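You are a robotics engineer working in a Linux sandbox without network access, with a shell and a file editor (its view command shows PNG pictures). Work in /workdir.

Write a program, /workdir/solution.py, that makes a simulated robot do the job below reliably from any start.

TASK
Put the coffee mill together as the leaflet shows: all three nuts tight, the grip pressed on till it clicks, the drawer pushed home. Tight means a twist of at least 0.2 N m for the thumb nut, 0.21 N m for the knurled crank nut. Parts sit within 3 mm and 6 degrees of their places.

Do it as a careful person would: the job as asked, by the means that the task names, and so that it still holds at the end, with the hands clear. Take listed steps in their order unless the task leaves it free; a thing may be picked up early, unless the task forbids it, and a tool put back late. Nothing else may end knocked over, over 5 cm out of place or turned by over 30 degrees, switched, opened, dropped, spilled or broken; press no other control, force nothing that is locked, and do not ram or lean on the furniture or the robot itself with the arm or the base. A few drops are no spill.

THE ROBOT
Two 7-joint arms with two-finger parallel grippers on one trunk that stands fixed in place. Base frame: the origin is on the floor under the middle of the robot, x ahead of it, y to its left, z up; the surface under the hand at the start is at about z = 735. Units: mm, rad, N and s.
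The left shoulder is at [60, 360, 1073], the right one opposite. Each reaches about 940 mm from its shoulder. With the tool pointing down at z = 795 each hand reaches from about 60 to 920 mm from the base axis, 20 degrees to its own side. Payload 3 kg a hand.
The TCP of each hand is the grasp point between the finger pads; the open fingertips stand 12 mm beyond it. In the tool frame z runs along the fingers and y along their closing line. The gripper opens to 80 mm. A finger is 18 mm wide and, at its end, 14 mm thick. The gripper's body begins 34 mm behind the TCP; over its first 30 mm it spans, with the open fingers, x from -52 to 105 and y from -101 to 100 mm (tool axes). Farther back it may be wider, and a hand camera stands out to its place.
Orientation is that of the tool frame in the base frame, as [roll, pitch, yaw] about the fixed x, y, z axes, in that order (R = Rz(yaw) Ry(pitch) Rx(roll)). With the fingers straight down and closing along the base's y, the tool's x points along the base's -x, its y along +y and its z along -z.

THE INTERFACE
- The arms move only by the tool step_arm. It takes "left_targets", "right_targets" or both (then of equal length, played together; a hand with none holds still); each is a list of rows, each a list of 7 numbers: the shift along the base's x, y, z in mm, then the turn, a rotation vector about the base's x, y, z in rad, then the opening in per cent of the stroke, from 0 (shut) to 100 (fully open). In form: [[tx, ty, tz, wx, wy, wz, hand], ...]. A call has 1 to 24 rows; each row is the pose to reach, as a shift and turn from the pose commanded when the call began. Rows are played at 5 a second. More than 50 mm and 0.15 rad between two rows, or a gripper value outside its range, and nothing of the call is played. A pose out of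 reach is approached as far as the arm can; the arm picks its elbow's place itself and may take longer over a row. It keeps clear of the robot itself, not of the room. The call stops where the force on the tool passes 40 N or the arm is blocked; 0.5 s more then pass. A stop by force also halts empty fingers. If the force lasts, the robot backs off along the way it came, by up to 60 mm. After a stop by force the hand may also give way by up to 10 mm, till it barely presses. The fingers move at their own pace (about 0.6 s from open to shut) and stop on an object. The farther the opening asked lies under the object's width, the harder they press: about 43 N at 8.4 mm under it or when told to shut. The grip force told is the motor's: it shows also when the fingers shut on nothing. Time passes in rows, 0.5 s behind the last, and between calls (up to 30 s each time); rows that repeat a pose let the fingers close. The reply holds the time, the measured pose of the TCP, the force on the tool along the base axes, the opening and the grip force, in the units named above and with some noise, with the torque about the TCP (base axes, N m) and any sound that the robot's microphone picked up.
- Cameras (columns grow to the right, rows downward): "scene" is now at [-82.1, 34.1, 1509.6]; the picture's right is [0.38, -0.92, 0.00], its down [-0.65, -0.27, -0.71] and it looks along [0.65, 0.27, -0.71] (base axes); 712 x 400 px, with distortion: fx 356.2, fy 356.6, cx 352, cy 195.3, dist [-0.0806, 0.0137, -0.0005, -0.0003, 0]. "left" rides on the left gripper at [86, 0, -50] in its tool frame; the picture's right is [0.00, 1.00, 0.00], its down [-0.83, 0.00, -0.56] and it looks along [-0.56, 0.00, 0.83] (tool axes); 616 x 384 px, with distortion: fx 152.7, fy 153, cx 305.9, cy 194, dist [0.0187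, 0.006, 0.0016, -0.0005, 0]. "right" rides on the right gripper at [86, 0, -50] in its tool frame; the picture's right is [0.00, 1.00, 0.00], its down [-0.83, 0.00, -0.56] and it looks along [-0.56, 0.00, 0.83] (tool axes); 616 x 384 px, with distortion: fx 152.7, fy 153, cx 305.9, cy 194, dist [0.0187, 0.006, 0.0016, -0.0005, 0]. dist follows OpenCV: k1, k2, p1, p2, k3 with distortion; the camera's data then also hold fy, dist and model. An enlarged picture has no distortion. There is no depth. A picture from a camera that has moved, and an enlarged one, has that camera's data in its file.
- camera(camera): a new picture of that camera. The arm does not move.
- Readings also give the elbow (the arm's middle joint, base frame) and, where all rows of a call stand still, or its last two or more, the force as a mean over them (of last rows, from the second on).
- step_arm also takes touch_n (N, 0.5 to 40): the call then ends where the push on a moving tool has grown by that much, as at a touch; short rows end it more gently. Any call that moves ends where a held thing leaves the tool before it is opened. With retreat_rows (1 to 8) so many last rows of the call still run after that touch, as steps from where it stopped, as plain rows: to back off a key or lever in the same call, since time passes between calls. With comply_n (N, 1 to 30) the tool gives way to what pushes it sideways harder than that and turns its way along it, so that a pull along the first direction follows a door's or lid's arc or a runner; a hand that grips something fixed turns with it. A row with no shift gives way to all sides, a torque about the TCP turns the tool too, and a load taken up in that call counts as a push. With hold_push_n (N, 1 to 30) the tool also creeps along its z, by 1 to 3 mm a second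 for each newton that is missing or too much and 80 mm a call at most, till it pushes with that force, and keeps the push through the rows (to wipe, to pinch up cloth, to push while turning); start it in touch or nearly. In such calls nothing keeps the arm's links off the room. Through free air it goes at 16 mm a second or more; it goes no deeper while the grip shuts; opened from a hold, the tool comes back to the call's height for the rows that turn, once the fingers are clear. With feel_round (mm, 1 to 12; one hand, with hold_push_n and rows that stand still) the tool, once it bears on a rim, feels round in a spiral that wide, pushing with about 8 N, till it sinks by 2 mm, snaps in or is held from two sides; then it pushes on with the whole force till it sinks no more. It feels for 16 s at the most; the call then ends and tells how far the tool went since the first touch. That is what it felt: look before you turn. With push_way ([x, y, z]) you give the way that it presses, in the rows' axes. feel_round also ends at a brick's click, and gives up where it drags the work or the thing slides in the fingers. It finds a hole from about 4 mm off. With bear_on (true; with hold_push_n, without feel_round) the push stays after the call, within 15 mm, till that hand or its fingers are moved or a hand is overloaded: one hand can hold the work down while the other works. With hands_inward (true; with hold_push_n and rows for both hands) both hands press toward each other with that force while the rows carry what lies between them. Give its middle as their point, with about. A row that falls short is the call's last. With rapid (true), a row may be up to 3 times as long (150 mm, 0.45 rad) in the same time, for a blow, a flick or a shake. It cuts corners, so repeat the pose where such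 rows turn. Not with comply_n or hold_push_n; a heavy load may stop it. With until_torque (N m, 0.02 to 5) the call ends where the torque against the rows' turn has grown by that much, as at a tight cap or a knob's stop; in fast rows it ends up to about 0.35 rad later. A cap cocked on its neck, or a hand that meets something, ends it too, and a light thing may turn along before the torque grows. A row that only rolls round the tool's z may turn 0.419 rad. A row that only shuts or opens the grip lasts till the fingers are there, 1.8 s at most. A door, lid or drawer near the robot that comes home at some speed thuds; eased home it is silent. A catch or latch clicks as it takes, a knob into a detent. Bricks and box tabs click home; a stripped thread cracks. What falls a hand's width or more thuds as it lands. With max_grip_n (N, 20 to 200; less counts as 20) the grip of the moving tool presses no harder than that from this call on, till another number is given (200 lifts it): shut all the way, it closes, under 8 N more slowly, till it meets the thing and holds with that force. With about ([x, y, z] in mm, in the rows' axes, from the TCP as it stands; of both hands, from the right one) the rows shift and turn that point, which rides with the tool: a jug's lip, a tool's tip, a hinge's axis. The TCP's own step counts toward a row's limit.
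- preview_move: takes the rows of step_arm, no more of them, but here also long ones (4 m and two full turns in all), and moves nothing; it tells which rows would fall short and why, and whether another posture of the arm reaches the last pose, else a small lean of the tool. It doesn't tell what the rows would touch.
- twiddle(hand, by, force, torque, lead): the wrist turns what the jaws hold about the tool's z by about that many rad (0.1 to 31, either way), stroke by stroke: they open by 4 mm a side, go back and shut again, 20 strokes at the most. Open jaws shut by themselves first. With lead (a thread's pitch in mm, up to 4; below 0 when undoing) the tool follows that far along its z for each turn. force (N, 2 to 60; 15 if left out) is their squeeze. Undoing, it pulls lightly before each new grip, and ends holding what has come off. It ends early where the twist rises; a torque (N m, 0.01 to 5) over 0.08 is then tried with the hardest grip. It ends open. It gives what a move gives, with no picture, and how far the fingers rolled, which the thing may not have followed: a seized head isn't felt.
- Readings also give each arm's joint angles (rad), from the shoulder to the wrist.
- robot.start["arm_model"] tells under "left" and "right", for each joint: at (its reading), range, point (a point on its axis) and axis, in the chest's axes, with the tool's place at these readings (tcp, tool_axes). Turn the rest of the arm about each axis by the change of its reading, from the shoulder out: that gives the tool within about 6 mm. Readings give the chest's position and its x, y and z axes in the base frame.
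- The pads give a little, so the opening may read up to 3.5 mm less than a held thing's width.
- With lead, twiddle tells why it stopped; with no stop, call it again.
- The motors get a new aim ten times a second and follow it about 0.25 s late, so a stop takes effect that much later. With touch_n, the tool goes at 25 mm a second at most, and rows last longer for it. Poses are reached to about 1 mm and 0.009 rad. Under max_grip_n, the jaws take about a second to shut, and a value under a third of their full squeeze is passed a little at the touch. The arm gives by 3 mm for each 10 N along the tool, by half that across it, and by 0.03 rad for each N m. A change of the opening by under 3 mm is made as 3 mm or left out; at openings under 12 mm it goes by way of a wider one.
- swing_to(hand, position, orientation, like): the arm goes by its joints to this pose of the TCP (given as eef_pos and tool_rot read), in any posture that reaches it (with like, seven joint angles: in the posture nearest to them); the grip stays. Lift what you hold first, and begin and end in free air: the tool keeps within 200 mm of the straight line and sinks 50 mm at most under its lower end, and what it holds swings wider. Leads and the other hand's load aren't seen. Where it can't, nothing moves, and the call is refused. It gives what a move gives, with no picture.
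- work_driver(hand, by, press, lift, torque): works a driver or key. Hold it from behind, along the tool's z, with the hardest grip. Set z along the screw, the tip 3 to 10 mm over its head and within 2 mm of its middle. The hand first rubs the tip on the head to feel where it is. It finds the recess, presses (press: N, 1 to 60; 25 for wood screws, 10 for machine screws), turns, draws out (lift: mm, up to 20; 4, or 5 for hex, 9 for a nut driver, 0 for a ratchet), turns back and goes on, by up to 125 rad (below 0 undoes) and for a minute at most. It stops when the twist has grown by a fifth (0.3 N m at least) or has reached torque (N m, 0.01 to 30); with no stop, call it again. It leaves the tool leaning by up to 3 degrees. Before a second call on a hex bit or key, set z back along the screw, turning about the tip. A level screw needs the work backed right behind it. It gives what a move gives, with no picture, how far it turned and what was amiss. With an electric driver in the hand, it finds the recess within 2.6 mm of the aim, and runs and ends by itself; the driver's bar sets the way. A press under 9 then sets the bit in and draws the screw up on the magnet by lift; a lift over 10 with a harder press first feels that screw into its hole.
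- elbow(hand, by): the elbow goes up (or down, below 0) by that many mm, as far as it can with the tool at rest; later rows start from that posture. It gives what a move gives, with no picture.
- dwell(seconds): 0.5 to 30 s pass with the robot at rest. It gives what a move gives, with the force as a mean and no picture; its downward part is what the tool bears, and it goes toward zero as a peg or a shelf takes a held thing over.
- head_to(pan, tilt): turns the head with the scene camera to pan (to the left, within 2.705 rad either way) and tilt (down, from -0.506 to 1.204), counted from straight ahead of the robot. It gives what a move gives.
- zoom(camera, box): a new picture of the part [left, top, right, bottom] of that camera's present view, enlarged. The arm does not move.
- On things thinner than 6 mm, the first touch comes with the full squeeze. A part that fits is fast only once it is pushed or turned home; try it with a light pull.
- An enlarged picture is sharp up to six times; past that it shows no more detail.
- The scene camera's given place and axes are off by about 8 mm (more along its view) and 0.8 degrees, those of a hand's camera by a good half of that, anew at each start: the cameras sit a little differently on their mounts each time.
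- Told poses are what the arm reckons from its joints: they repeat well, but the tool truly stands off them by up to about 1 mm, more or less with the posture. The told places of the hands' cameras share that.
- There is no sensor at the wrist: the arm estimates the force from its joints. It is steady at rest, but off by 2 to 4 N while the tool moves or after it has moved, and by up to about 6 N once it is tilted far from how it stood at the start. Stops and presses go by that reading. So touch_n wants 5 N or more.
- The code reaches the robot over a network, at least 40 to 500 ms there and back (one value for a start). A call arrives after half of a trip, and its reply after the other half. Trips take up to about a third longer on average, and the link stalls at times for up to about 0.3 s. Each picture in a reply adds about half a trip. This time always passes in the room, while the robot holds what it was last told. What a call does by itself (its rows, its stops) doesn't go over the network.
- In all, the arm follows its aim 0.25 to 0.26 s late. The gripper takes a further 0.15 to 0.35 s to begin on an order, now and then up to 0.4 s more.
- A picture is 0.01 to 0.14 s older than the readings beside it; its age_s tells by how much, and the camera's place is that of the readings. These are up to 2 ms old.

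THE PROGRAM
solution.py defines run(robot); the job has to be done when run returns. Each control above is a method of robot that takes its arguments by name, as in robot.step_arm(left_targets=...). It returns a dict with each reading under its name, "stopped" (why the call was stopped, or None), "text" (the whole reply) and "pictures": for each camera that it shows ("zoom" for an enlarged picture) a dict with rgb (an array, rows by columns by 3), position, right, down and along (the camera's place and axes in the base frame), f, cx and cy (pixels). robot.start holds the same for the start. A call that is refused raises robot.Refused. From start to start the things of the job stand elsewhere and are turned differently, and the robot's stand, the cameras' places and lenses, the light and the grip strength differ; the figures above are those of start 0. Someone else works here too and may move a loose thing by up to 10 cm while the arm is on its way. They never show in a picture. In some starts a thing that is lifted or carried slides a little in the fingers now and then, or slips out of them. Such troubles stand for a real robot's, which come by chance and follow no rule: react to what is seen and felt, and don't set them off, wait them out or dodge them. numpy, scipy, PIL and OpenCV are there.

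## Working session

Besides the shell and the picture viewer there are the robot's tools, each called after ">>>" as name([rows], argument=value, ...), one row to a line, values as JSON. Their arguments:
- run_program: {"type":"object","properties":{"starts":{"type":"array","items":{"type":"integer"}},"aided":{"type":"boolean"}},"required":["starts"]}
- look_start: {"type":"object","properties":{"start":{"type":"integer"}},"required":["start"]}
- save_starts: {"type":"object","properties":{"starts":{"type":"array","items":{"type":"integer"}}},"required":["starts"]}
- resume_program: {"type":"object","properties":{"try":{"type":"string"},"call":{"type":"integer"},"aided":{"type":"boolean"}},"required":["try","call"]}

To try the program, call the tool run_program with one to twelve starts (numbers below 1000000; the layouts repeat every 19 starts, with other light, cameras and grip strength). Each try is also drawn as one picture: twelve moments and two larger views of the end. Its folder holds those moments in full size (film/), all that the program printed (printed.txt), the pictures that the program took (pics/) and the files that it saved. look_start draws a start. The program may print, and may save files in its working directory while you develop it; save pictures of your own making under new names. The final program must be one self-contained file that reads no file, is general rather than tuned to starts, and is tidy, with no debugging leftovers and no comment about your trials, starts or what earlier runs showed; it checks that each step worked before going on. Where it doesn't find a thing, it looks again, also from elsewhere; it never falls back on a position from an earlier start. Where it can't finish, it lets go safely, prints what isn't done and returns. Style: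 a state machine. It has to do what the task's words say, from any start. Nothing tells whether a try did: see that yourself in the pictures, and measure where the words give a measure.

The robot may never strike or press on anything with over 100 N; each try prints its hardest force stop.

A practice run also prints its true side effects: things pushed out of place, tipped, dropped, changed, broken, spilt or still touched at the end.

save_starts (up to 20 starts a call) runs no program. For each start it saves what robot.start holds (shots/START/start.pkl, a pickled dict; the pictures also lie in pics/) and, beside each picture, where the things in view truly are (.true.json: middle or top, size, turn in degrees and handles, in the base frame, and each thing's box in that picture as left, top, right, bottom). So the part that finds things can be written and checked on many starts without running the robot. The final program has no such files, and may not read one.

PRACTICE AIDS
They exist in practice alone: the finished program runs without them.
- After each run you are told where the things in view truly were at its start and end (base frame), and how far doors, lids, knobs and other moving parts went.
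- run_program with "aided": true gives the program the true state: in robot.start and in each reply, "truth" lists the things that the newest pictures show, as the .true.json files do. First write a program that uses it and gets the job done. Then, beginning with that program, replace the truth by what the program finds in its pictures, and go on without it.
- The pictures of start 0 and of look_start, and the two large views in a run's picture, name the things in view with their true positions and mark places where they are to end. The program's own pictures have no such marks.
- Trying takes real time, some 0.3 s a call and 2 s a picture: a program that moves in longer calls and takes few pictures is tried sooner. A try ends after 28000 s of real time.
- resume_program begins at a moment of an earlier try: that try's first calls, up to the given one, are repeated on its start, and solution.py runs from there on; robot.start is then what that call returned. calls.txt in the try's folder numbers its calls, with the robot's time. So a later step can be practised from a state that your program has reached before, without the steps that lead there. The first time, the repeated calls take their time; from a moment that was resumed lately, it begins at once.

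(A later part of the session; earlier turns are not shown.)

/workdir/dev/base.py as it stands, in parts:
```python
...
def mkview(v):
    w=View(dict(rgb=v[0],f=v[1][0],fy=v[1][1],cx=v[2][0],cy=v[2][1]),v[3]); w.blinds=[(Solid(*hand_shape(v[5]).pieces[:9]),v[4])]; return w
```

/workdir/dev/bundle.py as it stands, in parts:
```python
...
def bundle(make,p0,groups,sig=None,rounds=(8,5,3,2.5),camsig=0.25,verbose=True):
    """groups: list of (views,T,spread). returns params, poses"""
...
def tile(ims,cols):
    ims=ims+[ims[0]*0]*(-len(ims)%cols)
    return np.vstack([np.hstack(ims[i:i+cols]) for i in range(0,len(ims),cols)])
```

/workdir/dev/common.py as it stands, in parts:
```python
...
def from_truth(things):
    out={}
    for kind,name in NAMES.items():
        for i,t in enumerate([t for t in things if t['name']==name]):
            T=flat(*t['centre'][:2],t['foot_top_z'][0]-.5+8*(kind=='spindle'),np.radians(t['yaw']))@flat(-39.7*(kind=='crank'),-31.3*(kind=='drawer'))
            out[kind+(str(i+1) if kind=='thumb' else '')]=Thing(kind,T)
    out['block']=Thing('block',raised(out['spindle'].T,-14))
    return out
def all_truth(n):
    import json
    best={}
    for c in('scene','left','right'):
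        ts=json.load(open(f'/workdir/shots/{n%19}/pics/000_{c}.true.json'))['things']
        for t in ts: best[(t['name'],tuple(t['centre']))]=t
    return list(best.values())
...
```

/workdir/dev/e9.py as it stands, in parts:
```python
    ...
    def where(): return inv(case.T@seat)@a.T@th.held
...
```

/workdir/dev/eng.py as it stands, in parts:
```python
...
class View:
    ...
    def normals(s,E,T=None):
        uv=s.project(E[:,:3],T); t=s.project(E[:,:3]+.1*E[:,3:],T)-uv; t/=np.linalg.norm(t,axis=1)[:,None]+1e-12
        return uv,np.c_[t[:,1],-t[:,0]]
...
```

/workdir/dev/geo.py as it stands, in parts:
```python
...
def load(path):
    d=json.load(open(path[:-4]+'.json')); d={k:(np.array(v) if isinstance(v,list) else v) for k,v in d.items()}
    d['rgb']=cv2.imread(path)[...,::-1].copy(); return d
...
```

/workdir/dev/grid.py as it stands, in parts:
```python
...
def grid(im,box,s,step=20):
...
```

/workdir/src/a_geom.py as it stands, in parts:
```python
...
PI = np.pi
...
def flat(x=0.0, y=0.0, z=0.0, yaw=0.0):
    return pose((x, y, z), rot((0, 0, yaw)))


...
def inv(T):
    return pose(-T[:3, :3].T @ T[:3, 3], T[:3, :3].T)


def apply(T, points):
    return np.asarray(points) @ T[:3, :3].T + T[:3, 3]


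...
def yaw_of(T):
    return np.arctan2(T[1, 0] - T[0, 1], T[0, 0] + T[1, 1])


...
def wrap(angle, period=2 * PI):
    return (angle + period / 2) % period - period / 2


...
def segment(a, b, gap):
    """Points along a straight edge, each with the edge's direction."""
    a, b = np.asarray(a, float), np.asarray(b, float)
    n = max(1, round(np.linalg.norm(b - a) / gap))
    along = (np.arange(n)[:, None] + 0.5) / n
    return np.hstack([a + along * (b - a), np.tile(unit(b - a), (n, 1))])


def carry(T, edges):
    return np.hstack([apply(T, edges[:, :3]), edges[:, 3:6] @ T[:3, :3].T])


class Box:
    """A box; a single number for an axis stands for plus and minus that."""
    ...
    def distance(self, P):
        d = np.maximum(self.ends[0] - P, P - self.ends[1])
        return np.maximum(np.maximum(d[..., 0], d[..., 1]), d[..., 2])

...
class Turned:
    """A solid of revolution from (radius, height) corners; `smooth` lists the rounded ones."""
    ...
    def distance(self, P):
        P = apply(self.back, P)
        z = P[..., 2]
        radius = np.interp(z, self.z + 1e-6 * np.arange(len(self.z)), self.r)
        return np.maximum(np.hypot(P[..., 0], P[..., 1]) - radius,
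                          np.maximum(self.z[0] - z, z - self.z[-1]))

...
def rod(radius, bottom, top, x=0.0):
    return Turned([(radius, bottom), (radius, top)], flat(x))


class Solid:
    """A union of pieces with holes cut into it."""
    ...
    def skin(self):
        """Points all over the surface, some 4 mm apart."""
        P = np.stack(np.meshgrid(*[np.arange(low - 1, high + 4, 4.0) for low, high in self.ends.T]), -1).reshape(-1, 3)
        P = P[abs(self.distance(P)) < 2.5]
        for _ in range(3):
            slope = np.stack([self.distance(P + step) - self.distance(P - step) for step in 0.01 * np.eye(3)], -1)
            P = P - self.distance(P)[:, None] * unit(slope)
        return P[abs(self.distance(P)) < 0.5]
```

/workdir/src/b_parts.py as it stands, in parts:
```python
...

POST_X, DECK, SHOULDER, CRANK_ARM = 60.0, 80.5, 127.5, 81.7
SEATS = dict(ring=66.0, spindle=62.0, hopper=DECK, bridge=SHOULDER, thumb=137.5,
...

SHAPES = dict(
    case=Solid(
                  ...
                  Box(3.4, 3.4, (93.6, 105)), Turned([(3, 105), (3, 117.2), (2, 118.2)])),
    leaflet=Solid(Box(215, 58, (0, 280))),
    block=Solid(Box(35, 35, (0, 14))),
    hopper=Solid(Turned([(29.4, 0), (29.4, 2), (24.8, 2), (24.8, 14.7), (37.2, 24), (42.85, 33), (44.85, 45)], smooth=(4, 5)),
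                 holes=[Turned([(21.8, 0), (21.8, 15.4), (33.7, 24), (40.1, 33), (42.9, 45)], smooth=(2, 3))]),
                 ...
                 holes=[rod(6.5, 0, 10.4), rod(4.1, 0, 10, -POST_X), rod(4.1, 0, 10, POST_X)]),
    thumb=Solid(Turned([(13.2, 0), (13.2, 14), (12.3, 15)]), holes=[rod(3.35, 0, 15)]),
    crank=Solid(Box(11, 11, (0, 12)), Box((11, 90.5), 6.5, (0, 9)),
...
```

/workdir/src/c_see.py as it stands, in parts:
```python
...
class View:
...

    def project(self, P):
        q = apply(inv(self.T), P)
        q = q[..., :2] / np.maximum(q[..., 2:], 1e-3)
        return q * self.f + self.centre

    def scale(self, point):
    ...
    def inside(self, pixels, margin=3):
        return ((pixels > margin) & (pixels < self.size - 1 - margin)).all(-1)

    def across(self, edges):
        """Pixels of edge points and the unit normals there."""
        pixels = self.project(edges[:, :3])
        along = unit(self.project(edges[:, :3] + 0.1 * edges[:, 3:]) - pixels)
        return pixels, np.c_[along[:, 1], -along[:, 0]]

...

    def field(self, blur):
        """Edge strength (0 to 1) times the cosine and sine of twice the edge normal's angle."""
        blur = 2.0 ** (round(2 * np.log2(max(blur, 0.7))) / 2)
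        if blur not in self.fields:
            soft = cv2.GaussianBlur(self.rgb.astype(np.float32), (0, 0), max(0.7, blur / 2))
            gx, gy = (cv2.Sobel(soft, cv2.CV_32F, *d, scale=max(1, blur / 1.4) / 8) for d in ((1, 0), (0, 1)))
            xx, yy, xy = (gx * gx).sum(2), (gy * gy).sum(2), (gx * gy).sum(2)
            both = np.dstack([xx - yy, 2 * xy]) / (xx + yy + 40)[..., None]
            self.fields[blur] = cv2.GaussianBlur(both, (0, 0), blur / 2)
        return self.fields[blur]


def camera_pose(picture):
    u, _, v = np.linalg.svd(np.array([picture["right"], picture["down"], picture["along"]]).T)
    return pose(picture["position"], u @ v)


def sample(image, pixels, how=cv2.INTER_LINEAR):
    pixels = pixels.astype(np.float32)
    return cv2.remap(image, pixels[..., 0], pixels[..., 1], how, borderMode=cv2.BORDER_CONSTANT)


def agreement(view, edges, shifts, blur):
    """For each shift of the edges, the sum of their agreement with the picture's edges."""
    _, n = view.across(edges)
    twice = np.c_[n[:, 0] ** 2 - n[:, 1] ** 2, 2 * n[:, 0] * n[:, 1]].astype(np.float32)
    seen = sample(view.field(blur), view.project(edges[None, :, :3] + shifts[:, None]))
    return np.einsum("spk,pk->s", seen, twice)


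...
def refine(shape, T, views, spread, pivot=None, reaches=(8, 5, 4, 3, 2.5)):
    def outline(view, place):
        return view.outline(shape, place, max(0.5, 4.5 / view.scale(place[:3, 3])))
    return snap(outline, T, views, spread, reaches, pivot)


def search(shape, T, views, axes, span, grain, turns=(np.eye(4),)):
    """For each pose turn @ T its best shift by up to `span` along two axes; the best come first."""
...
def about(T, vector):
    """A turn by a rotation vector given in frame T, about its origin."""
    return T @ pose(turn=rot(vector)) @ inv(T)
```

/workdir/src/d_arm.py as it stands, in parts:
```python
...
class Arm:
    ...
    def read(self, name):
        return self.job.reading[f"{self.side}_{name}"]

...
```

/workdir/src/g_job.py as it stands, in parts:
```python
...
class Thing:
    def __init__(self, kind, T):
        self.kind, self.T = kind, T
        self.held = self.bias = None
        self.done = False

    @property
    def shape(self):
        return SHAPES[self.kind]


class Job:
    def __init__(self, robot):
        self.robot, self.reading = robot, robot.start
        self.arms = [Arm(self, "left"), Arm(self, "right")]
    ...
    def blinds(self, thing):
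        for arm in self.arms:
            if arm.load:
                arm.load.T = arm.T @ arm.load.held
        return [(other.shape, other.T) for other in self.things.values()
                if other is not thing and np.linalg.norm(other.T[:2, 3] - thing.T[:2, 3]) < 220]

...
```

>>> run_program(starts=[12,13,14,15,16,17,18])

```text
start 12: the program ran to its end; ended at 14 s after 27 calls; force stops 0; side effects: none; picture: runs/020_start12/film.png
truly, at the start (base frame, mm): coffee mill case middle [642.0, 372.0, 808.0], turned -39.0 degrees; ring burr middle [466.0, 427.0, 748.0], turned 26.0 degrees; burr spindle middle [565.0, 532.0, 804.0], turned -90.0 degrees; brass mill hopper middle [683.0, 698.0, 757.0], turned 73.0 degrees; bearing bridge middle [493.0, 704.0, 740.0], turned 134.0 degrees; mill crank middle [503.0, 116.0, 748.0], turned 149.0 degrees; wooden mill drawer middle [721.0, 132.0, 754.0], turned 106.0 degrees; thumb nut middle [500.0, 9.0, 742.0], turned 15.0 degrees; thumb nut middle [483.0, -81.0, 742.0], turned 148.0 degrees; knurled crank nut middle [565.0, 207.0, 745.0], turned -123.0 degrees; crank grip middle [593.0, 86.0, 752.0], turned -61.0 degrees; spindle block middle [565.0, 532.0, 742.0], turned -90.0 degrees; table up button middle [395.0, -60.0, 692.0], slid to -0.0 (shut 0.0, open 2.0); table down button middle [395.0, -103.0, 692.0], slid to -0.0 (shut 0.0, open 2.0)
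truly, at the end (base frame, mm): coffee mill case middle [642.0, 372.0, 808.0], turned -39.0 degrees; ring burr middle [466.0, 427.0, 748.0], turned 26.0 degrees; burr spindle middle [565.0, 532.0, 804.0], turned -90.0 degrees; brass mill hopper middle [683.0, 698.0, 757.0], turned 73.0 degrees; bearing bridge middle [493.0, 704.0, 740.0], turned 134.0 degrees; mill crank middle [503.0, 116.0, 748.0], turned 149.0 degrees; wooden mill drawer middle [721.0, 132.0, 754.0], turned 106.0 degrees; thumb nut middle [500.0, 9.0, 742.0], turned 15.0 degrees; thumb nut middle [483.0, -81.0, 742.0], turned 148.0 degrees; knurled crank nut middle [565.0, 207.0, 745.0], turned -123.0 degrees; crank grip middle [593.0, 86.0, 752.0], turned -61.0 degrees; spindle block middle [565.0, 532.0, 742.0], turned -90.0 degrees
truly, parts that move: table up button slides from 0 (shut) to 2 (open) mm: -0 at the start, -0 to -0 on the way, -0 at the end; table down button slides from 0 (shut) to 2 (open) mm: -0 at the start, -0 to -0 on the way, -0 at the end
cal 0.86 cal 0.99

start 13: the program ran to its end; ended at 12 s after 27 calls; force stops 0; side effects: none; picture: runs/020_start13/film.png
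truly, at the start (base frame, mm): coffee mill case middle [618.0, 496.0, 808.0], turned -87.0 degrees; ring burr middle [494.0, 522.0, 748.0], turned -89.0 degrees; burr spindle middle [595.0, 732.0, 804.0], turned -88.0 degrees; brass mill hopper middle [479.0, 829.0, 757.0], turned 2.0 degrees; bearing bridge middle [482.0, 693.0, 740.0], turned 91.0 degrees; mill crank middle [643.0, 343.0, 748.0], turned 60.0 degrees; wooden mill drawer middle [591.0, 118.0, 754.0], turned -166.0 degrees; thumb nut middle [580.0, 635.0, 742.0], turned 73.0 degrees; thumb nut middle [396.0, 50.0, 742.0], turned 7.0 degrees; knurled crank nut middle [472.0, 282.0, 745.0], turned -27.0 degrees; crank grip middle [426.0, 455.0, 752.0], turned 43.0 degrees; table down button middle [345.0, 47.0, 692.0], slid to -0.0 (shut 0.0, open 2.0); table up button middle [345.0, 90.0, 692.0], slid to -0.0 (shut 0.0, open 2.0)
truly, at the end (base frame, mm): coffee mill case middle [618.0, 496.0, 808.0], turned -87.0 degrees; ring burr middle [494.0, 522.0, 748.0], turned -89.0 degrees; burr spindle middle [595.0, 732.0, 804.0], turned -88.0 degrees; brass mill hopper middle [479.0, 829.0, 757.0], turned 2.0 degrees; bearing bridge middle [482.0, 693.0, 740.0], turned 91.0 degrees; mill crank middle [643.0, 343.0, 748.0], turned 60.0 degrees; wooden mill drawer middle [591.0, 118.0, 754.0], turned -166.0 degrees; thumb nut middle [580.0, 635.0, 742.0], turned 73.0 degrees; thumb nut middle [396.0, 50.0, 742.0], turned 7.0 degrees; knurled crank nut middle [472.0, 282.0, 745.0], turned -27.0 degrees; crank grip middle [426.0, 455.0, 752.0], turned 43.0 degrees
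truly, parts that move: table down button slides from 0 (shut) to 2 (open) mm: -0 at the start, -0 to -0 on the way, -0 at the end; table up button slides from 0 (shut) to 2 (open) mm: -0 at the start, -0 to -0 on the way, -0 at the end
cal 0.88 cal 0.98

start 14: the program ran to its end; ended at 17 s after 27 calls; force stops 0; side effects: none; picture: runs/020_start14/film.png
truly, at the start (base frame, mm): coffee mill case middle [615.0, 409.0, 808.0], turned -2.0 degrees; ring burr middle [499.0, 634.0, 748.0], turned -20.0 degrees; burr spindle middle [637.0, 546.0, 804.0], turned -86.0 degrees; brass mill hopper middle [633.0, 706.0, 757.0], turned -125.0 degrees; bearing bridge middle [458.0, 813.0, 740.0], turned 143.0 degrees; mill crank middle [533.0, 267.0, 748.0], turned -136.0 degrees; wooden mill drawer middle [523.0, -43.0, 754.0], turned -77.0 degrees; thumb nut middle [732.0, 339.0, 742.0], turned -42.0 degrees; thumb nut middle [711.0, 257.0, 742.0], turned -38.0 degrees; knurled crank nut middle [466.0, 98.0, 745.0], turned 119.0 degrees; crank grip middle [640.0, 240.0, 752.0], turned 3.0 degrees; table up button middle [345.0, -10.0, 692.0], slid to -0.0 (shut 0.0, open 2.0); table down button middle [345.0, -53.0, 692.0], slid to -0.0 (shut 0.0, open 2.0); spindle block middle [637.0, 546.0, 742.0], turned -86.0 degrees
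truly, at the end (base frame, mm): coffee mill case middle [615.0, 409.0, 808.0], turned -2.0 degrees; ring burr middle [499.0, 634.0, 748.0], turned -20.0 degrees; burr spindle middle [637.0, 546.0, 804.0], turned -86.0 degrees; brass mill hopper middle [633.0, 706.0, 757.0], turned -125.0 degrees; bearing bridge middle [458.0, 813.0, 740.0], turned 143.0 degrees; mill crank middle [533.0, 267.0, 748.0], turned -136.0 degrees; wooden mill drawer middle [523.0, -43.0, 754.0], turned -77.0 degrees; thumb nut middle [732.0, 339.0, 742.0], turned -42.0 degrees; thumb nut middle [711.0, 257.0, 742.0], turned -38.0 degrees; knurled crank nut middle [466.0, 98.0, 745.0], turned 119.0 degrees; crank grip middle [640.0, 240.0, 752.0], turned 3.0 degrees; spindle block middle [637.0, 546.0, 742.0], turned -86.0 degrees
truly, parts that move: table up button slides from 0 (shut) to 2 (open) mm: -0 at the start, -0 to -0 on the way, -0 at the end; table down button slides from 0 (shut) to 2 (open) mm: -0 at the start, -0 to -0 on the way, -0 at the end
cal 0.96 cal 0.95

start 15: the program ran to its end; ended at 15 s after 27 calls; force stops 0; side effects: none; picture: runs/020_start15/film.png
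truly, at the start (base frame, mm): coffee mill case middle [668.0, 395.0, 808.0], turned -177.0 degrees; ring burr middle [679.0, 266.0, 748.0], turned 179.0 degrees; burr spindle middle [578.0, 525.0, 804.0], turned -100.0 degrees; brass mill hopper middle [501.0, 712.0, 757.0], turned 153.0 degrees; bearing bridge middle [492.0, 462.0, 740.0], turned 98.0 degrees; mill crank middle [632.0, 30.0, 748.0], turned -121.0 degrees; wooden mill drawer middle [495.0, 148.0, 754.0], turned -12.0 degrees; thumb nut middle [709.0, 206.0, 742.0], turned -49.0 degrees; thumb nut middle [482.0, 290.0, 742.0], turned 22.0 degrees; knurled crank nut middle [821.0, -23.0, 745.0], turned 74.0 degrees; crank grip middle [660.0, -82.0, 752.0], turned 55.0 degrees; spindle block middle [578.0, 525.0, 742.0], turned -100.0 degrees; table up button middle [395.0, -60.0, 692.0], slid to -0.0 (shut 0.0, open 2.0); table down button middle [395.0, -103.0, 692.0], slid to -0.0 (shut 0.0, open 2.0)
truly, at the end (base frame, mm): coffee mill case middle [668.0, 395.0, 808.0], turned -177.0 degrees; ring burr middle [679.0, 266.0, 748.0], turned 179.0 degrees; burr spindle middle [578.0, 525.0, 804.0], turned -100.0 degrees; brass mill hopper middle [501.0, 712.0, 757.0], turned 153.0 degrees; bearing bridge middle [492.0, 462.0, 740.0], turned 98.0 degrees; mill crank middle [632.0, 30.0, 748.0], turned -121.0 degrees; wooden mill drawer middle [495.0, 148.0, 754.0], turned -12.0 degrees; thumb nut middle [709.0, 206.0, 742.0], turned -49.0 degrees; thumb nut middle [482.0, 290.0, 742.0], turned 22.0 degrees; knurled crank nut middle [821.0, -23.0, 745.0], turned 74.0 degrees; crank grip middle [660.0, -82.0, 752.0], turned 55.0 degrees; spindle block middle [578.0, 525.0, 742.0], turned -100.0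 degrees
truly, parts that move: table up button slides from 0 (shut) to 2 (open) mm: -0 at the start, -0 to -0 on the way, -0 at the end; table down button slides from 0 (shut) to 2 (open) mm: -0 at the start, -0 to -0 on the way, -0 at the end
cal 0.92 cal 0.98

start 16: the program ran to its end; ended at 22 s after 27 calls; force stops 0; side effects: none; picture: runs/020_start16/film.png
truly, at the start (base frame, mm): coffee mill case middle [675.0, 484.0, 808.0], turned -88.0 degrees; ring burr middle [509.0, 727.0, 748.0], turned 104.0 degrees; burr spindle middle [613.0, 642.0, 804.0], turned -99.0 degrees; brass mill hopper middle [565.0, 825.0, 757.0], turned -95.0 degrees; bearing bridge middle [508.0, 499.0, 740.0], turned -41.0 degrees; mill crank middle [489.0, 188.0, 748.0], turned -111.0 degrees; wooden mill drawer middle [613.0, 190.0, 754.0], turned -102.0 degrees; thumb nut middle [532.0, 334.0, 742.0], turned 90.0 degrees; thumb nut middle [642.0, 324.0, 742.0], turned 178.0 degrees; knurled crank nut middle [809.0, 420.0, 745.0], turned 96.0 degrees; crank grip middle [583.0, -28.0, 752.0], turned -14.0 degrees; spindle block middle [613.0, 642.0, 742.0], turned -99.0 degrees; table up button middle [395.0, 40.0, 692.0], slid to -0.0 (shut 0.0, open 2.0); table down button middle [395.0, -3.0, 692.0], slid to -0.0 (shut 0.0, open 2.0); sit-stand table top middle [746.0, 445.0, 688.0], slid to -0.0 (shut 0.0, open 400.0)
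truly, at the end (base frame, mm): coffee mill case middle [675.0, 484.0, 808.0], turned -88.0 degrees; ring burr middle [509.0, 727.0, 748.0], turned 104.0 degrees; burr spindle middle [613.0, 642.0, 804.0], turned -99.0 degrees; brass mill hopper middle [565.0, 825.0, 757.0], turned -95.0 degrees; bearing bridge middle [508.0, 499.0, 740.0], turned -41.0 degrees; mill crank middle [489.0, 188.0, 748.0], turned -111.0 degrees; wooden mill drawer middle [613.0, 190.0, 754.0], turned -102.0 degrees; thumb nut middle [532.0, 334.0, 742.0], turned 90.0 degrees; thumb nut middle [642.0, 324.0, 742.0], turned 178.0 degrees; knurled crank nut middle [809.0, 420.0, 745.0], turned 96.0 degrees; crank grip middle [583.0, -28.0, 752.0], turned -14.0 degrees; spindle block middle [613.0, 642.0, 742.0], turned -99.0 degrees
truly, parts that move: table up button slides from 0 (shut) to 2 (open) mm: -0 at the start, -0 to -0 on the way, -0 at the end; table down button slides from 0 (shut) to 2 (open) mm: -0 at the start, -0 to -0 on the way, -0 at the end; sit-stand table top slides from 0 (shut) to 400 (open) mm: -0 at the start, -0 to -0 on the way, -0 at the end
cal 0.98 cal 0.98

start 17: the program ran to its end; ended at 11 s after 27 calls; force stops 0; side effects: none; picture: runs/020_start17/film.png
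truly, at the start (base frame, mm): coffee mill case middle [666.0, -118.0, 808.0], turned -16.0 degrees; ring burr middle [514.0, -172.0, 748.0], turned -110.0 degrees; burr spindle middle [715.0, -340.0, 804.0], turned -55.0 degrees; brass mill hopper middle [570.0, -474.0, 757.0], turned -72.0 degrees; bearing bridge middle [538.0, 18.0, 740.0], turned -179.0 degrees; mill crank middle [742.0, -488.0, 748.0], turned -94.0 degrees; wooden mill drawer middle [820.0, -593.0, 754.0], turned 174.0 degrees; thumb nut middle [611.0, -782.0, 742.0], turned -98.0 degrees; thumb nut middle [613.0, -385.0, 742.0], turned -44.0 degrees; knurled crank nut middle [491.0, -612.0, 745.0], turned 81.0 degrees; crank grip middle [565.0, -648.0, 752.0], turned -158.0 degrees
truly, at the end (base frame, mm): coffee mill case middle [666.0, -118.0, 808.0], turned -16.0 degrees; ring burr middle [514.0, -172.0, 748.0], turned -110.0 degrees; burr spindle middle [715.0, -340.0, 804.0], turned -55.0 degrees; brass mill hopper middle [570.0, -474.0, 757.0], turned -72.0 degrees; bearing bridge middle [538.0, 18.0, 740.0], turned -179.0 degrees; mill crank middle [742.0, -488.0, 748.0], turned -94.0 degrees; wooden mill drawer middle [820.0, -593.0, 754.0], turned 174.0 degrees; thumb nut middle [611.0, -782.0, 742.0], turned -98.0 degrees; thumb nut middle [613.0, -385.0, 742.0], turned -44.0 degrees; knurled crank nut middle [491.0, -612.0, 745.0], turned 81.0 degrees; crank grip middle [565.0, -648.0, 752.0], turned -158.0 degrees; spindle block middle [715.0, -340.0, 742.0], turned -55.0 degrees
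truly, parts that move: table up button slides from 0 (shut) to 2 (open) mm: -0 at the start, -0 to -0 on the way, -0 at the end; table down button slides from 0 (shut) to 2 (open) mm: -0 at the start, -0 to -0 on the way, -0 at the end
cal 0.99 cal 0.88

start 18: the program ran to its end; ended at 10 s after 27 calls; force stops 0; side effects: none; picture: runs/020_start18/film.png
truly, at the start (base frame, mm): coffee mill case middle [756.0, 196.0, 808.0], turned -25.0 degrees; ring burr middle [764.0, 384.0, 748.0], turned -11.0 degrees; burr spindle middle [549.0, 479.0, 804.0], turned -112.0 degrees; brass mill hopper middle [660.0, 611.0, 757.0], turned -71.0 degrees; bearing bridge middle [520.0, 614.0, 740.0], turned 96.0 degrees; mill crank middle [710.0, 2.0, 748.0], turned -40.0 degrees; wooden mill drawer middle [507.0, 276.0, 754.0], turned -152.0 degrees; thumb nut middle [445.0, 101.0, 742.0], turned 123.0 degrees; thumb nut middle [622.0, 267.0, 742.0], turned -63.0 degrees; knurled crank nut middle [532.0, 1.0, 745.0], turned 168.0 degrees; crank grip middle [518.0, -95.0, 752.0], turned -21.0 degrees; spindle block middle [549.0, 479.0, 742.0], turned -112.0 degrees; table up button middle [395.0, -60.0, 692.0], slid to -0.0 (shut 0.0, open 2.0); table down button middle [395.0, -103.0, 692.0], slid to -0.0 (shut 0.0, open 2.0)
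truly, at the end (base frame, mm): coffee mill case middle [756.0, 196.0, 808.0], turned -25.0 degrees; ring burr middle [764.0, 384.0, 748.0], turned -11.0 degrees; burr spindle middle [549.0, 479.0, 804.0], turned -112.0 degrees; brass mill hopper middle [660.0, 611.0, 757.0], turned -71.0 degrees; bearing bridge middle [520.0, 614.0, 740.0], turned 96.0 degrees; mill crank middle [710.0, 2.0, 748.0], turned -40.0 degrees; wooden mill drawer middle [507.0, 276.0, 754.0], turned -152.0 degrees; thumb nut middle [445.0, 101.0, 742.0], turned 123.0 degrees; thumb nut middle [622.0, 267.0, 742.0], turned -63.0 degrees; knurled crank nut middle [532.0, 1.0, 745.0], turned 168.0 degrees; crank grip middle [518.0, -95.0, 752.0], turned -21.0 degrees; spindle block middle [549.0, 479.0, 742.0], turned -112.0 degrees
truly, parts that move: table up button slides from 0 (shut) to 2 (open) mm: -0 at the start, -0 to -0 on the way, -0 at the end; table down button slides from 0 (shut) to 2 (open) mm: -0 at the start, -0 to -0 on the way, -0 at the end
cal 0.95 cal 0.97
```

```bash
cd /workdir
python3 - <<'E'
import re
p='/workdir/src/b_parts.py'; s=open(p).read()
s=s.replace("thumb=Solid(Turned([(13.2, 0), (13.2, 14), (12.3, 15)]), holes=[rod(3.35, 0, 15)]),",
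"thumb=Solid(Turned([(7, 0), (7, 5), (13.25, 5), (13.25, 14), (12.3, 15)]), holes=[rod(3.3, 0, 15)]),")
s=s.replace("    leaflet=Solid(Box(215, 58, (0, 280))),\n    block=Solid(Box(35, 35, (0, 14))),\n","    leaflet=Card(),\n    block=Solid(Box(35, 35, (0, BLOCK))),\n")
s=s.replace("POST_X, DECK, SHOULDER, CRANK_ARM = 60.0, 80.5, 127.5, 81.7","POST_X, DECK, SHOULDER, CRANK_ARM, BLOCK = 60.0, 80.5, 127.5, 81.7, 14.0")
s=s.replace("SHAPES = dict(",'''
class Card(Solid):
    """The leaflet: a tent card that is known by its rim and the lines of its printed grid."""

    SLOPE = np.array([0, 0.438, 0.899])

    def __init__(self):
        super().__init__(*[Box(212, (14 * k, 195 - 4.5 * k), (29 * k, 29 * k + 29)) for k in range(10)])

    def outline(self, eye, gap):
        lines = [((-201, v), (201, v)) for v in (10, 98, 184, 271)] + [((-210, 0), (210, 0))]
        lines += [((u, 10), (u, 271)) for u in (-210, -201, -100.5, 0, 100.5, 201, 210)]
        return np.vstack([segment(*[(u, 0, 0) + v * self.SLOPE for u, v in line], 2 * gap) for line in lines])


SHAPES = dict(''')
open(p,'w').write(s)
p='/workdir/src/a_geom.py'; s=open(p).read()
s=s.replace('''        """Points all over the surface, some 4 mm apart."""
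        P = np.stack(np.meshgrid(*[np.arange(low - 1, high + 4, 4.0) for low, high in self.ends.T]), -1).reshape(-1, 3)
        P = P[abs(self.distance(P)) < 2.5]''','''        """Points all over the surface."""
        gap = max(4, np.ptp(self.ends, axis=0).max() / 40)
        P = np.stack(np.meshgrid(*[np.arange(low - 1, high + gap, gap) for low, high in self.ends.T]), -1).reshape(-1, 3)
        P = P[abs(self.distance(P)) < 0.6 * gap]''')
open(p,'w').write(s)
p='/workdir/src/c_see.py'; s=open(p).read()
old=s[s.index("    def field(self, blur):"):s.index("def camera_pose")]
s=s.replace(old,'''    def field(self, blur):
        blur = 2.0 ** (round(2 * np.log2(max(blur, 0.7))) / 2)
        if blur not in self.fields:
            self.fields[blur] = edge_field(self.rgb, blur)
        return self.fields[blur]


def edge_field(image, blur):
    """Edge strength (0 to 1) times the cosine and sine of twice the edge normal's angle."""
    soft = cv2.GaussianBlur(image.astype(np.float32), (0, 0), max(0.7, blur / 2))
    gx, gy = (cv2.Sobel(soft, cv2.CV_32F, *d, scale=max(1, blur / 1.4) / 8) for d in ((1, 0), (0, 1)))
    xx, yy, xy = (gx * gx).sum(2), (gy * gy).sum(2), (gx * gy).sum(2)
    return cv2.GaussianBlur(np.dstack([xx - yy, 2 * xy]) / (xx + yy + 40)[..., None], (0, 0), blur / 2)


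def doubled(normals):
    return np.c_[normals[:, 0] ** 2 - normals[:, 1] ** 2, 2 * normals[:, 0] * normals[:, 1]].astype(np.float32)


''')
s=s.replace('''    _, n = view.across(edges)
    twice = np.c_[n[:, 0] ** 2 - n[:, 1] ** 2, 2 * n[:, 0] * n[:, 1]].astype(np.float32)
    seen =''','''    seen =''').replace('np.einsum("spk,pk->s", seen, twice)','np.einsum("spk,pk->s", seen, doubled(view.across(edges)[1]))')
open(p,'w').write(s)
E
cat > src/c_zfind.py <<'E'


# ---------------------------------------------------------------- finding things on the table

LEVELS = dict(leaflet=(0, 9, 88.1, 165.4), case=(DECK,), drawer=(37.5,), hopper=(45,), bridge=(10,), block=(BLOCK,),
              crank=(9, 12), ring=(27,), grip=(24.6,), knurled=(16,), thumb=(15,))
PERIODS = dict(leaflet=2 * PI, case=PI, drawer=2 * PI, bridge=PI, block=PI / 2, crank=2 * PI)
ON_TABLE = (5, 5, 0.5, 0.003, 0.003, 0.1)
XY = np.eye(3)[:2]


class Chart:
    """Pictures laid together on level planes over a rectangle of the table."""

    CELL = 2.0

    def __init__(self, views, low, high, table):
        self.views, self.table, self.fields = views, table, {}
        self.cells = np.dstack(np.meshgrid(*[np.arange(a, b, self.CELL) for a, b in zip(low, high)], [table]))

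    def field(self, level):
        if level not in self.fields:
            total, count = 0, 1e-3
            for view in self.views:
                pixels = view.project(self.cells + (0, 0, level))
                seen = cv2.erode(view.inside(pixels).astype(np.float32), np.ones((5, 5)))[..., None]
                total, count = total + edge_field(sample(view.image, pixels), 1.4) * seen, count + seen
            self.fields[level] = total / count
        return self.fields[level]

    def match(self, kind, edges, yaw):
        """For each cell, how well the level edges of a part that stands there agree with the pictures."""
        edges, score = carry(flat(yaw=yaw), edges), 0
        spots = np.round(edges[:, :2] / self.CELL).astype(int)
        half = abs(spots).max(0)
        for level in LEVELS[kind]:
            here = abs(edges[:, 2] - level) < 1.1
            stencil = np.zeros((*(2 * half[::-1] + 1), 2), np.float32)
            np.add.at(stencil, tuple((spots[here] + half).T[::-1]), -doubled(edges[here, 3:5]) / len(edges))
            for k in (0, 1):
                score += cv2.filter2D(self.field(level)[..., k], -1, stencil[..., k], borderType=cv2.BORDER_CONSTANT)
        return score

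    def guesses(self, kind, others, count):
        """The likeliest poses of a part, away from the other things."""
        edges = SHAPES[kind].outline(np.array([0, 0, 1e4]), 1.0)
        edges = edges[(abs(edges[:, 2:3] - LEVELS[kind]).min(1) < 1.1) & (abs(edges[:, 5]) < 0.1)]
        yaws = np.arange(0, PERIODS.get(kind, 1e-3), 3.6 / np.hypot(*edges[:, :2].T).max())
        if kind == "leaflet":
            yaws = yaws[np.sin(yaws) < -0.6]
        best, turn = np.full(self.cells.shape[:2], -1.0), np.zeros(self.cells.shape[:2])
        for yaw in yaws:
            score = self.match(kind, edges, yaw)
            turn, best = np.where(score > best, yaw, turn), np.maximum(best, score)
        for other in others:
            footprint = Box(*other.shape.ends.T[:2], 1e4) if other.kind in PERIODS else rod(other.shape.ends[1, 0], -1e4, 1e4)
            best[footprint.distance(apply(inv(other.T), self.cells)) < 6] = -1
        found = []
        for _ in range(count):
            at = np.unravel_index(best.argmax(), best.shape)
            found.append(flat(*self.cells[at], turn[at]))
            best[np.linalg.norm(self.cells - self.cells[at], axis=2) < 14] = -1
        return found

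    def find(self, kind, others, count=3):
        """Fits of a part at its likeliest places, as (share, pose), the best first."""
        shape, fits = SHAPES[kind], []
        for T in self.guesses(kind, others, count):
            corners = apply(T, [(x, y, 0) for x in shape.ends[:, 0] for y in shape.ends[:, 1]] + [(0, 0, 0)])
            views = [view for view in self.views if view.inside(view.project(corners)).any()]
            turns = [about(T, (0, 0, a)) for a in np.arange(0, PI, 0.13)] if kind == "ring" else [np.eye(4)]
            T, share = refine(shape, search(shape, T, views, XY, 3, 1, turns)[0], views, ON_TABLE, reaches=(4, 3, 2.5))
            fits.append((share, T))
        return sorted(fits, key=lambda fit: -fit[0])
E
sed -i '/^ON_TABLE = /d; /^XY = /d' src/g_job.py
cat > dev/t_find.py <<'E'
exec(open('/workdir/dev/bundle.py').read())
import glob
for n in map(int,sys.argv[1:]):
    mid,views,back,cal=pickle.load(open(glob.glob(f'/workdir/runs/0[12][90]_start{n}/survey.pkl')[0],'rb'))
    tr=from_truth(all_truth(n)); t0=time.time()
    vs=[mkview(v) for v in views]; ch=Chart(vs,(330,mid[1]-700),(960,mid[1]+700),735.)
    got=[]; print('start',n)
    for kind in LEVELS:
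        t1=time.time()
        fits=ch.find(kind,got,4 if kind in('thumb','grip','knurled') else 3)
        s=''
        for q,T in fits:
            d,nm=min((np.linalg.norm(t.T[:2,3]-T[:2,3]),k) for k,t in tr.items() if k!='spindle')
            s+=f' | {q:.2f} '+(f'{nm} {d:.1f} {np.degrees(wrap(yaw_of(T)-yaw_of(tr[nm].T),PERIODS.get(kind,PI))):.0f}' if d<15 else f'{T[:2,3].round()} {np.degrees(yaw_of(T)):.0f}')
        print(f'  {kind:8s}{time.time()-t1:4.1f}s',s)
        for q,T in fits[:1+(kind=='thumb')]:
            got.append(Thing(kind,T))
            for v in vs: v.blinds.append((SHAPES[kind],T))
E
python3 dev/t_find.py 0 1
```

```text
start 0
  leaflet  7.9s  | 0.20 [349. 551.] -90 | 0.19 [349. 594.] -90 | 0.18 [349. 560.] -90
  case     2.4s  | 0.18 [ 461. -189.] -0 | 0.16 [ 487. -189.] -0 | 0.13 [ 434. -188.] 1
  drawer   3.2s  | 0.66 drawer 0.5 0 | 0.56 [701. 324.] 1 | 0.36 [ 550. -290.] -179
  hopper   0.7s  | 0.90 hopper 1.4 58 | 0.45 [781. 586.] -0 | 0.37 hopper 12.0 58
  bridge   1.5s  | 0.44 [ 520. -324.] 178 | 0.37 [693. 858.] 99 | 0.22 [362. -93.] 89
  block    0.8s  | 0.93 block 1.4 -0 | 0.67 [619. 635.] 78 | 0.47 [ 554. -346.] -1
  crank    5.4s  | 0.74 crank 1.4 -1 | 0.46 [ 377. -308.] -0 | 0.17 [ 602. -311.] -179
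  ring     3.3s  | 0.28 thumb2 9.0 46 | 0.18 [ 372. -139.] 127 | 0.10 [571. 480.] 172
  grip     0.6s  | 0.59 grip 0.4 -9 | 0.52 [760. 694.] 0 | 0.17 [ 368. -141.] 0 | 0.00 [563. 477.] 0
  knurled  0.7s  | 0.65 [846. 753.] 0 | 0.62 knurled 0.6 -50 | 0.54 thumb1 1.7 81 | 0.06 [574. 478.] -0
  thumb    0.7s  | 0.85 thumb1 0.5 81 | 0.58 [746. 933.] 0 | 0.56 knurled 1.7 -50 | 0.43 [ 906. -331.] 0
start 1
  leaflet  8.4s  | 0.22 [399. 517.] -90 | 0.18 [399. 622.] -90 | 0.15 [398. 754.] -90
  case     3.4s  | 0.70 case 1.5 -0 | 0.21 [ 457. -141.] 90 | 0.16 [474. 857.] -0
  drawer   3.5s  | 0.41 [616. 349.] 109 | 0.26 [ 491. -342.] 0 | 0.26 [727. 942.] 0
  hopper   0.8s  | 0.97 hopper 1.5 -13 | 0.55 hopper 12.0 -13 | 0.48 [806. 518.] -0
  bridge   1.9s  | 0.51 [565. 190.] -0 | 0.38 [703. 971.] -0 | 0.21 [500. 751.] 64
  block    0.9s  | 0.52 [436. 923.] -0 | 0.44 [743. 992.] -0 | 0.31 [ 502. -295.] -0
  crank    5.2s  | 0.49 [489. 190.] -1 | 0.38 [ 446. -376.] 0 | 0.32 [ 432. -376.] 0
  ring     1.8s  | 0.85 ring 0.8 -51 | 0.32 [ 436. -272.] 37 | 0.09 thumb2 8.6 74
  grip     0.5s  | 0.65 grip 1.8 -71 | 0.44 [685. 959.] 0 | 0.44 thumb2 7.7 44 | 0.37 [ 446. -287.] 0
  knurled  0.6s  | 0.65 knurled 0.8 15 | 0.58 [698. 969.] -0 | 0.51 thumb1 2.7 16 | 0.47 thumb2 4.1 44
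  thumb    0.6s  | 0.83 thumb2 1.8 44 | 0.73 thumb1 0.5 16 | 0.70 [495. 750.] 0 | 0.54 [457. -79.] 0
```

```bash
cd /workdir && python3 - <<'E'
p='/workdir/src/c_zfind.py'; s=open(p).read()
old=s[s.index("    def field(self, level):"):s.index("    def match(")]
s=s.replace(old,'''    def field(self, level):
        if level not in self.fields:
            size = 2 * np.array(self.cells.shape[1::-1])
            total, count = np.zeros((*size[::-1], 2), np.float32), np.full((*size[::-1], 1), 1e-3, np.float32)
            corner = self.cells[0, 0] + (-self.CELL / 4, -self.CELL / 4, level)
            plane = np.array([(self.CELL / 2, 0, 0, 0), (0, self.CELL / 2, 0, 0), (*corner, 1)]).T
            for view in self.views:
                image = np.dstack([view.rgb, np.ones(view.rgb.shape[:2], np.uint8)])
                image = cv2.warpPerspective(image, view.matrix @ plane, size, flags=cv2.INTER_LINEAR | cv2.WARP_INVERSE_MAP)
                seen = cv2.erode(image[..., 3], np.ones((9, 9)))
                x, y, w, h = cv2.boundingRect(seen)
                part = np.s_[y:y + h, x:x + w]
                if w:
                    total[part] += edge_field(image[part][..., :3], 1.4) * seen[part][..., None]
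                    count[part] += seen[part][..., None]
            self.fields[level] = cv2.resize(cv2.GaussianBlur(total / count, (0, 0), 1.2), size // 2, interpolation=cv2.INTER_AREA)
        return self.fields[level]

''')
open(p,'w').write(s)
p='/workdir/src/c_see.py'; s=open(p).read()
s=s.replace('''    def project(self, P):
        q = apply(inv(self.T), P)
        q = q[..., :2] / np.maximum(q[..., 2:], 1e-3)
        return q * self.f + self.centre
''','''    @property
    def matrix(self):
        return np.array([(self.f[0], 0, self.centre[0]), (0, self.f[1], self.centre[1]), (0, 0, 1)]) @ inv(self.T)[:3]

    def project(self, P):
        q = apply(self.matrix, P)
        return q[..., :2] / np.maximum(q[..., 2:], 1e-3)
''')
open(p,'w').write(s)
E
cat > /tmp/t.py <<'E'
exec(open('/workdir/dev/bundle.py').read())
import glob
ims=[]
for n in (0,1,4):
    mid,views,back,cal=pickle.load(open(glob.glob(f'/workdir/runs/0[12][90]_start{n}/survey.pkl')[0],'rb'))
    vs=[mkview(v) for v in views]; ch=Chart(vs,(330,mid[1]-700),(960,mid[1]+700),735.)
    for lv in(0,88.1):
        t=time.time(); f=ch.field(lv); print(time.time()-t)
        hsv=np.dstack([np.arctan2(f[...,1],f[...,0])%(2*PI)*90/PI,255+0*f[...,0],np.clip(np.hypot(f[...,0],f[...,1])*500,0,255)]).astype(np.uint8)
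        ims.append(cv2.resize(cv2.cvtColor(hsv,cv2.COLOR_HSV2BGR)[:700,:315],(252,560)))
cv2.imwrite('/tmp/m.png',tile(ims,6))
E
python3 /tmp/t.py
```

```text
0.24676775932312012
0.15653395652770996
0.2066504955291748
0.15774250030517578
0.20896172523498535
0.15586543083190918
```

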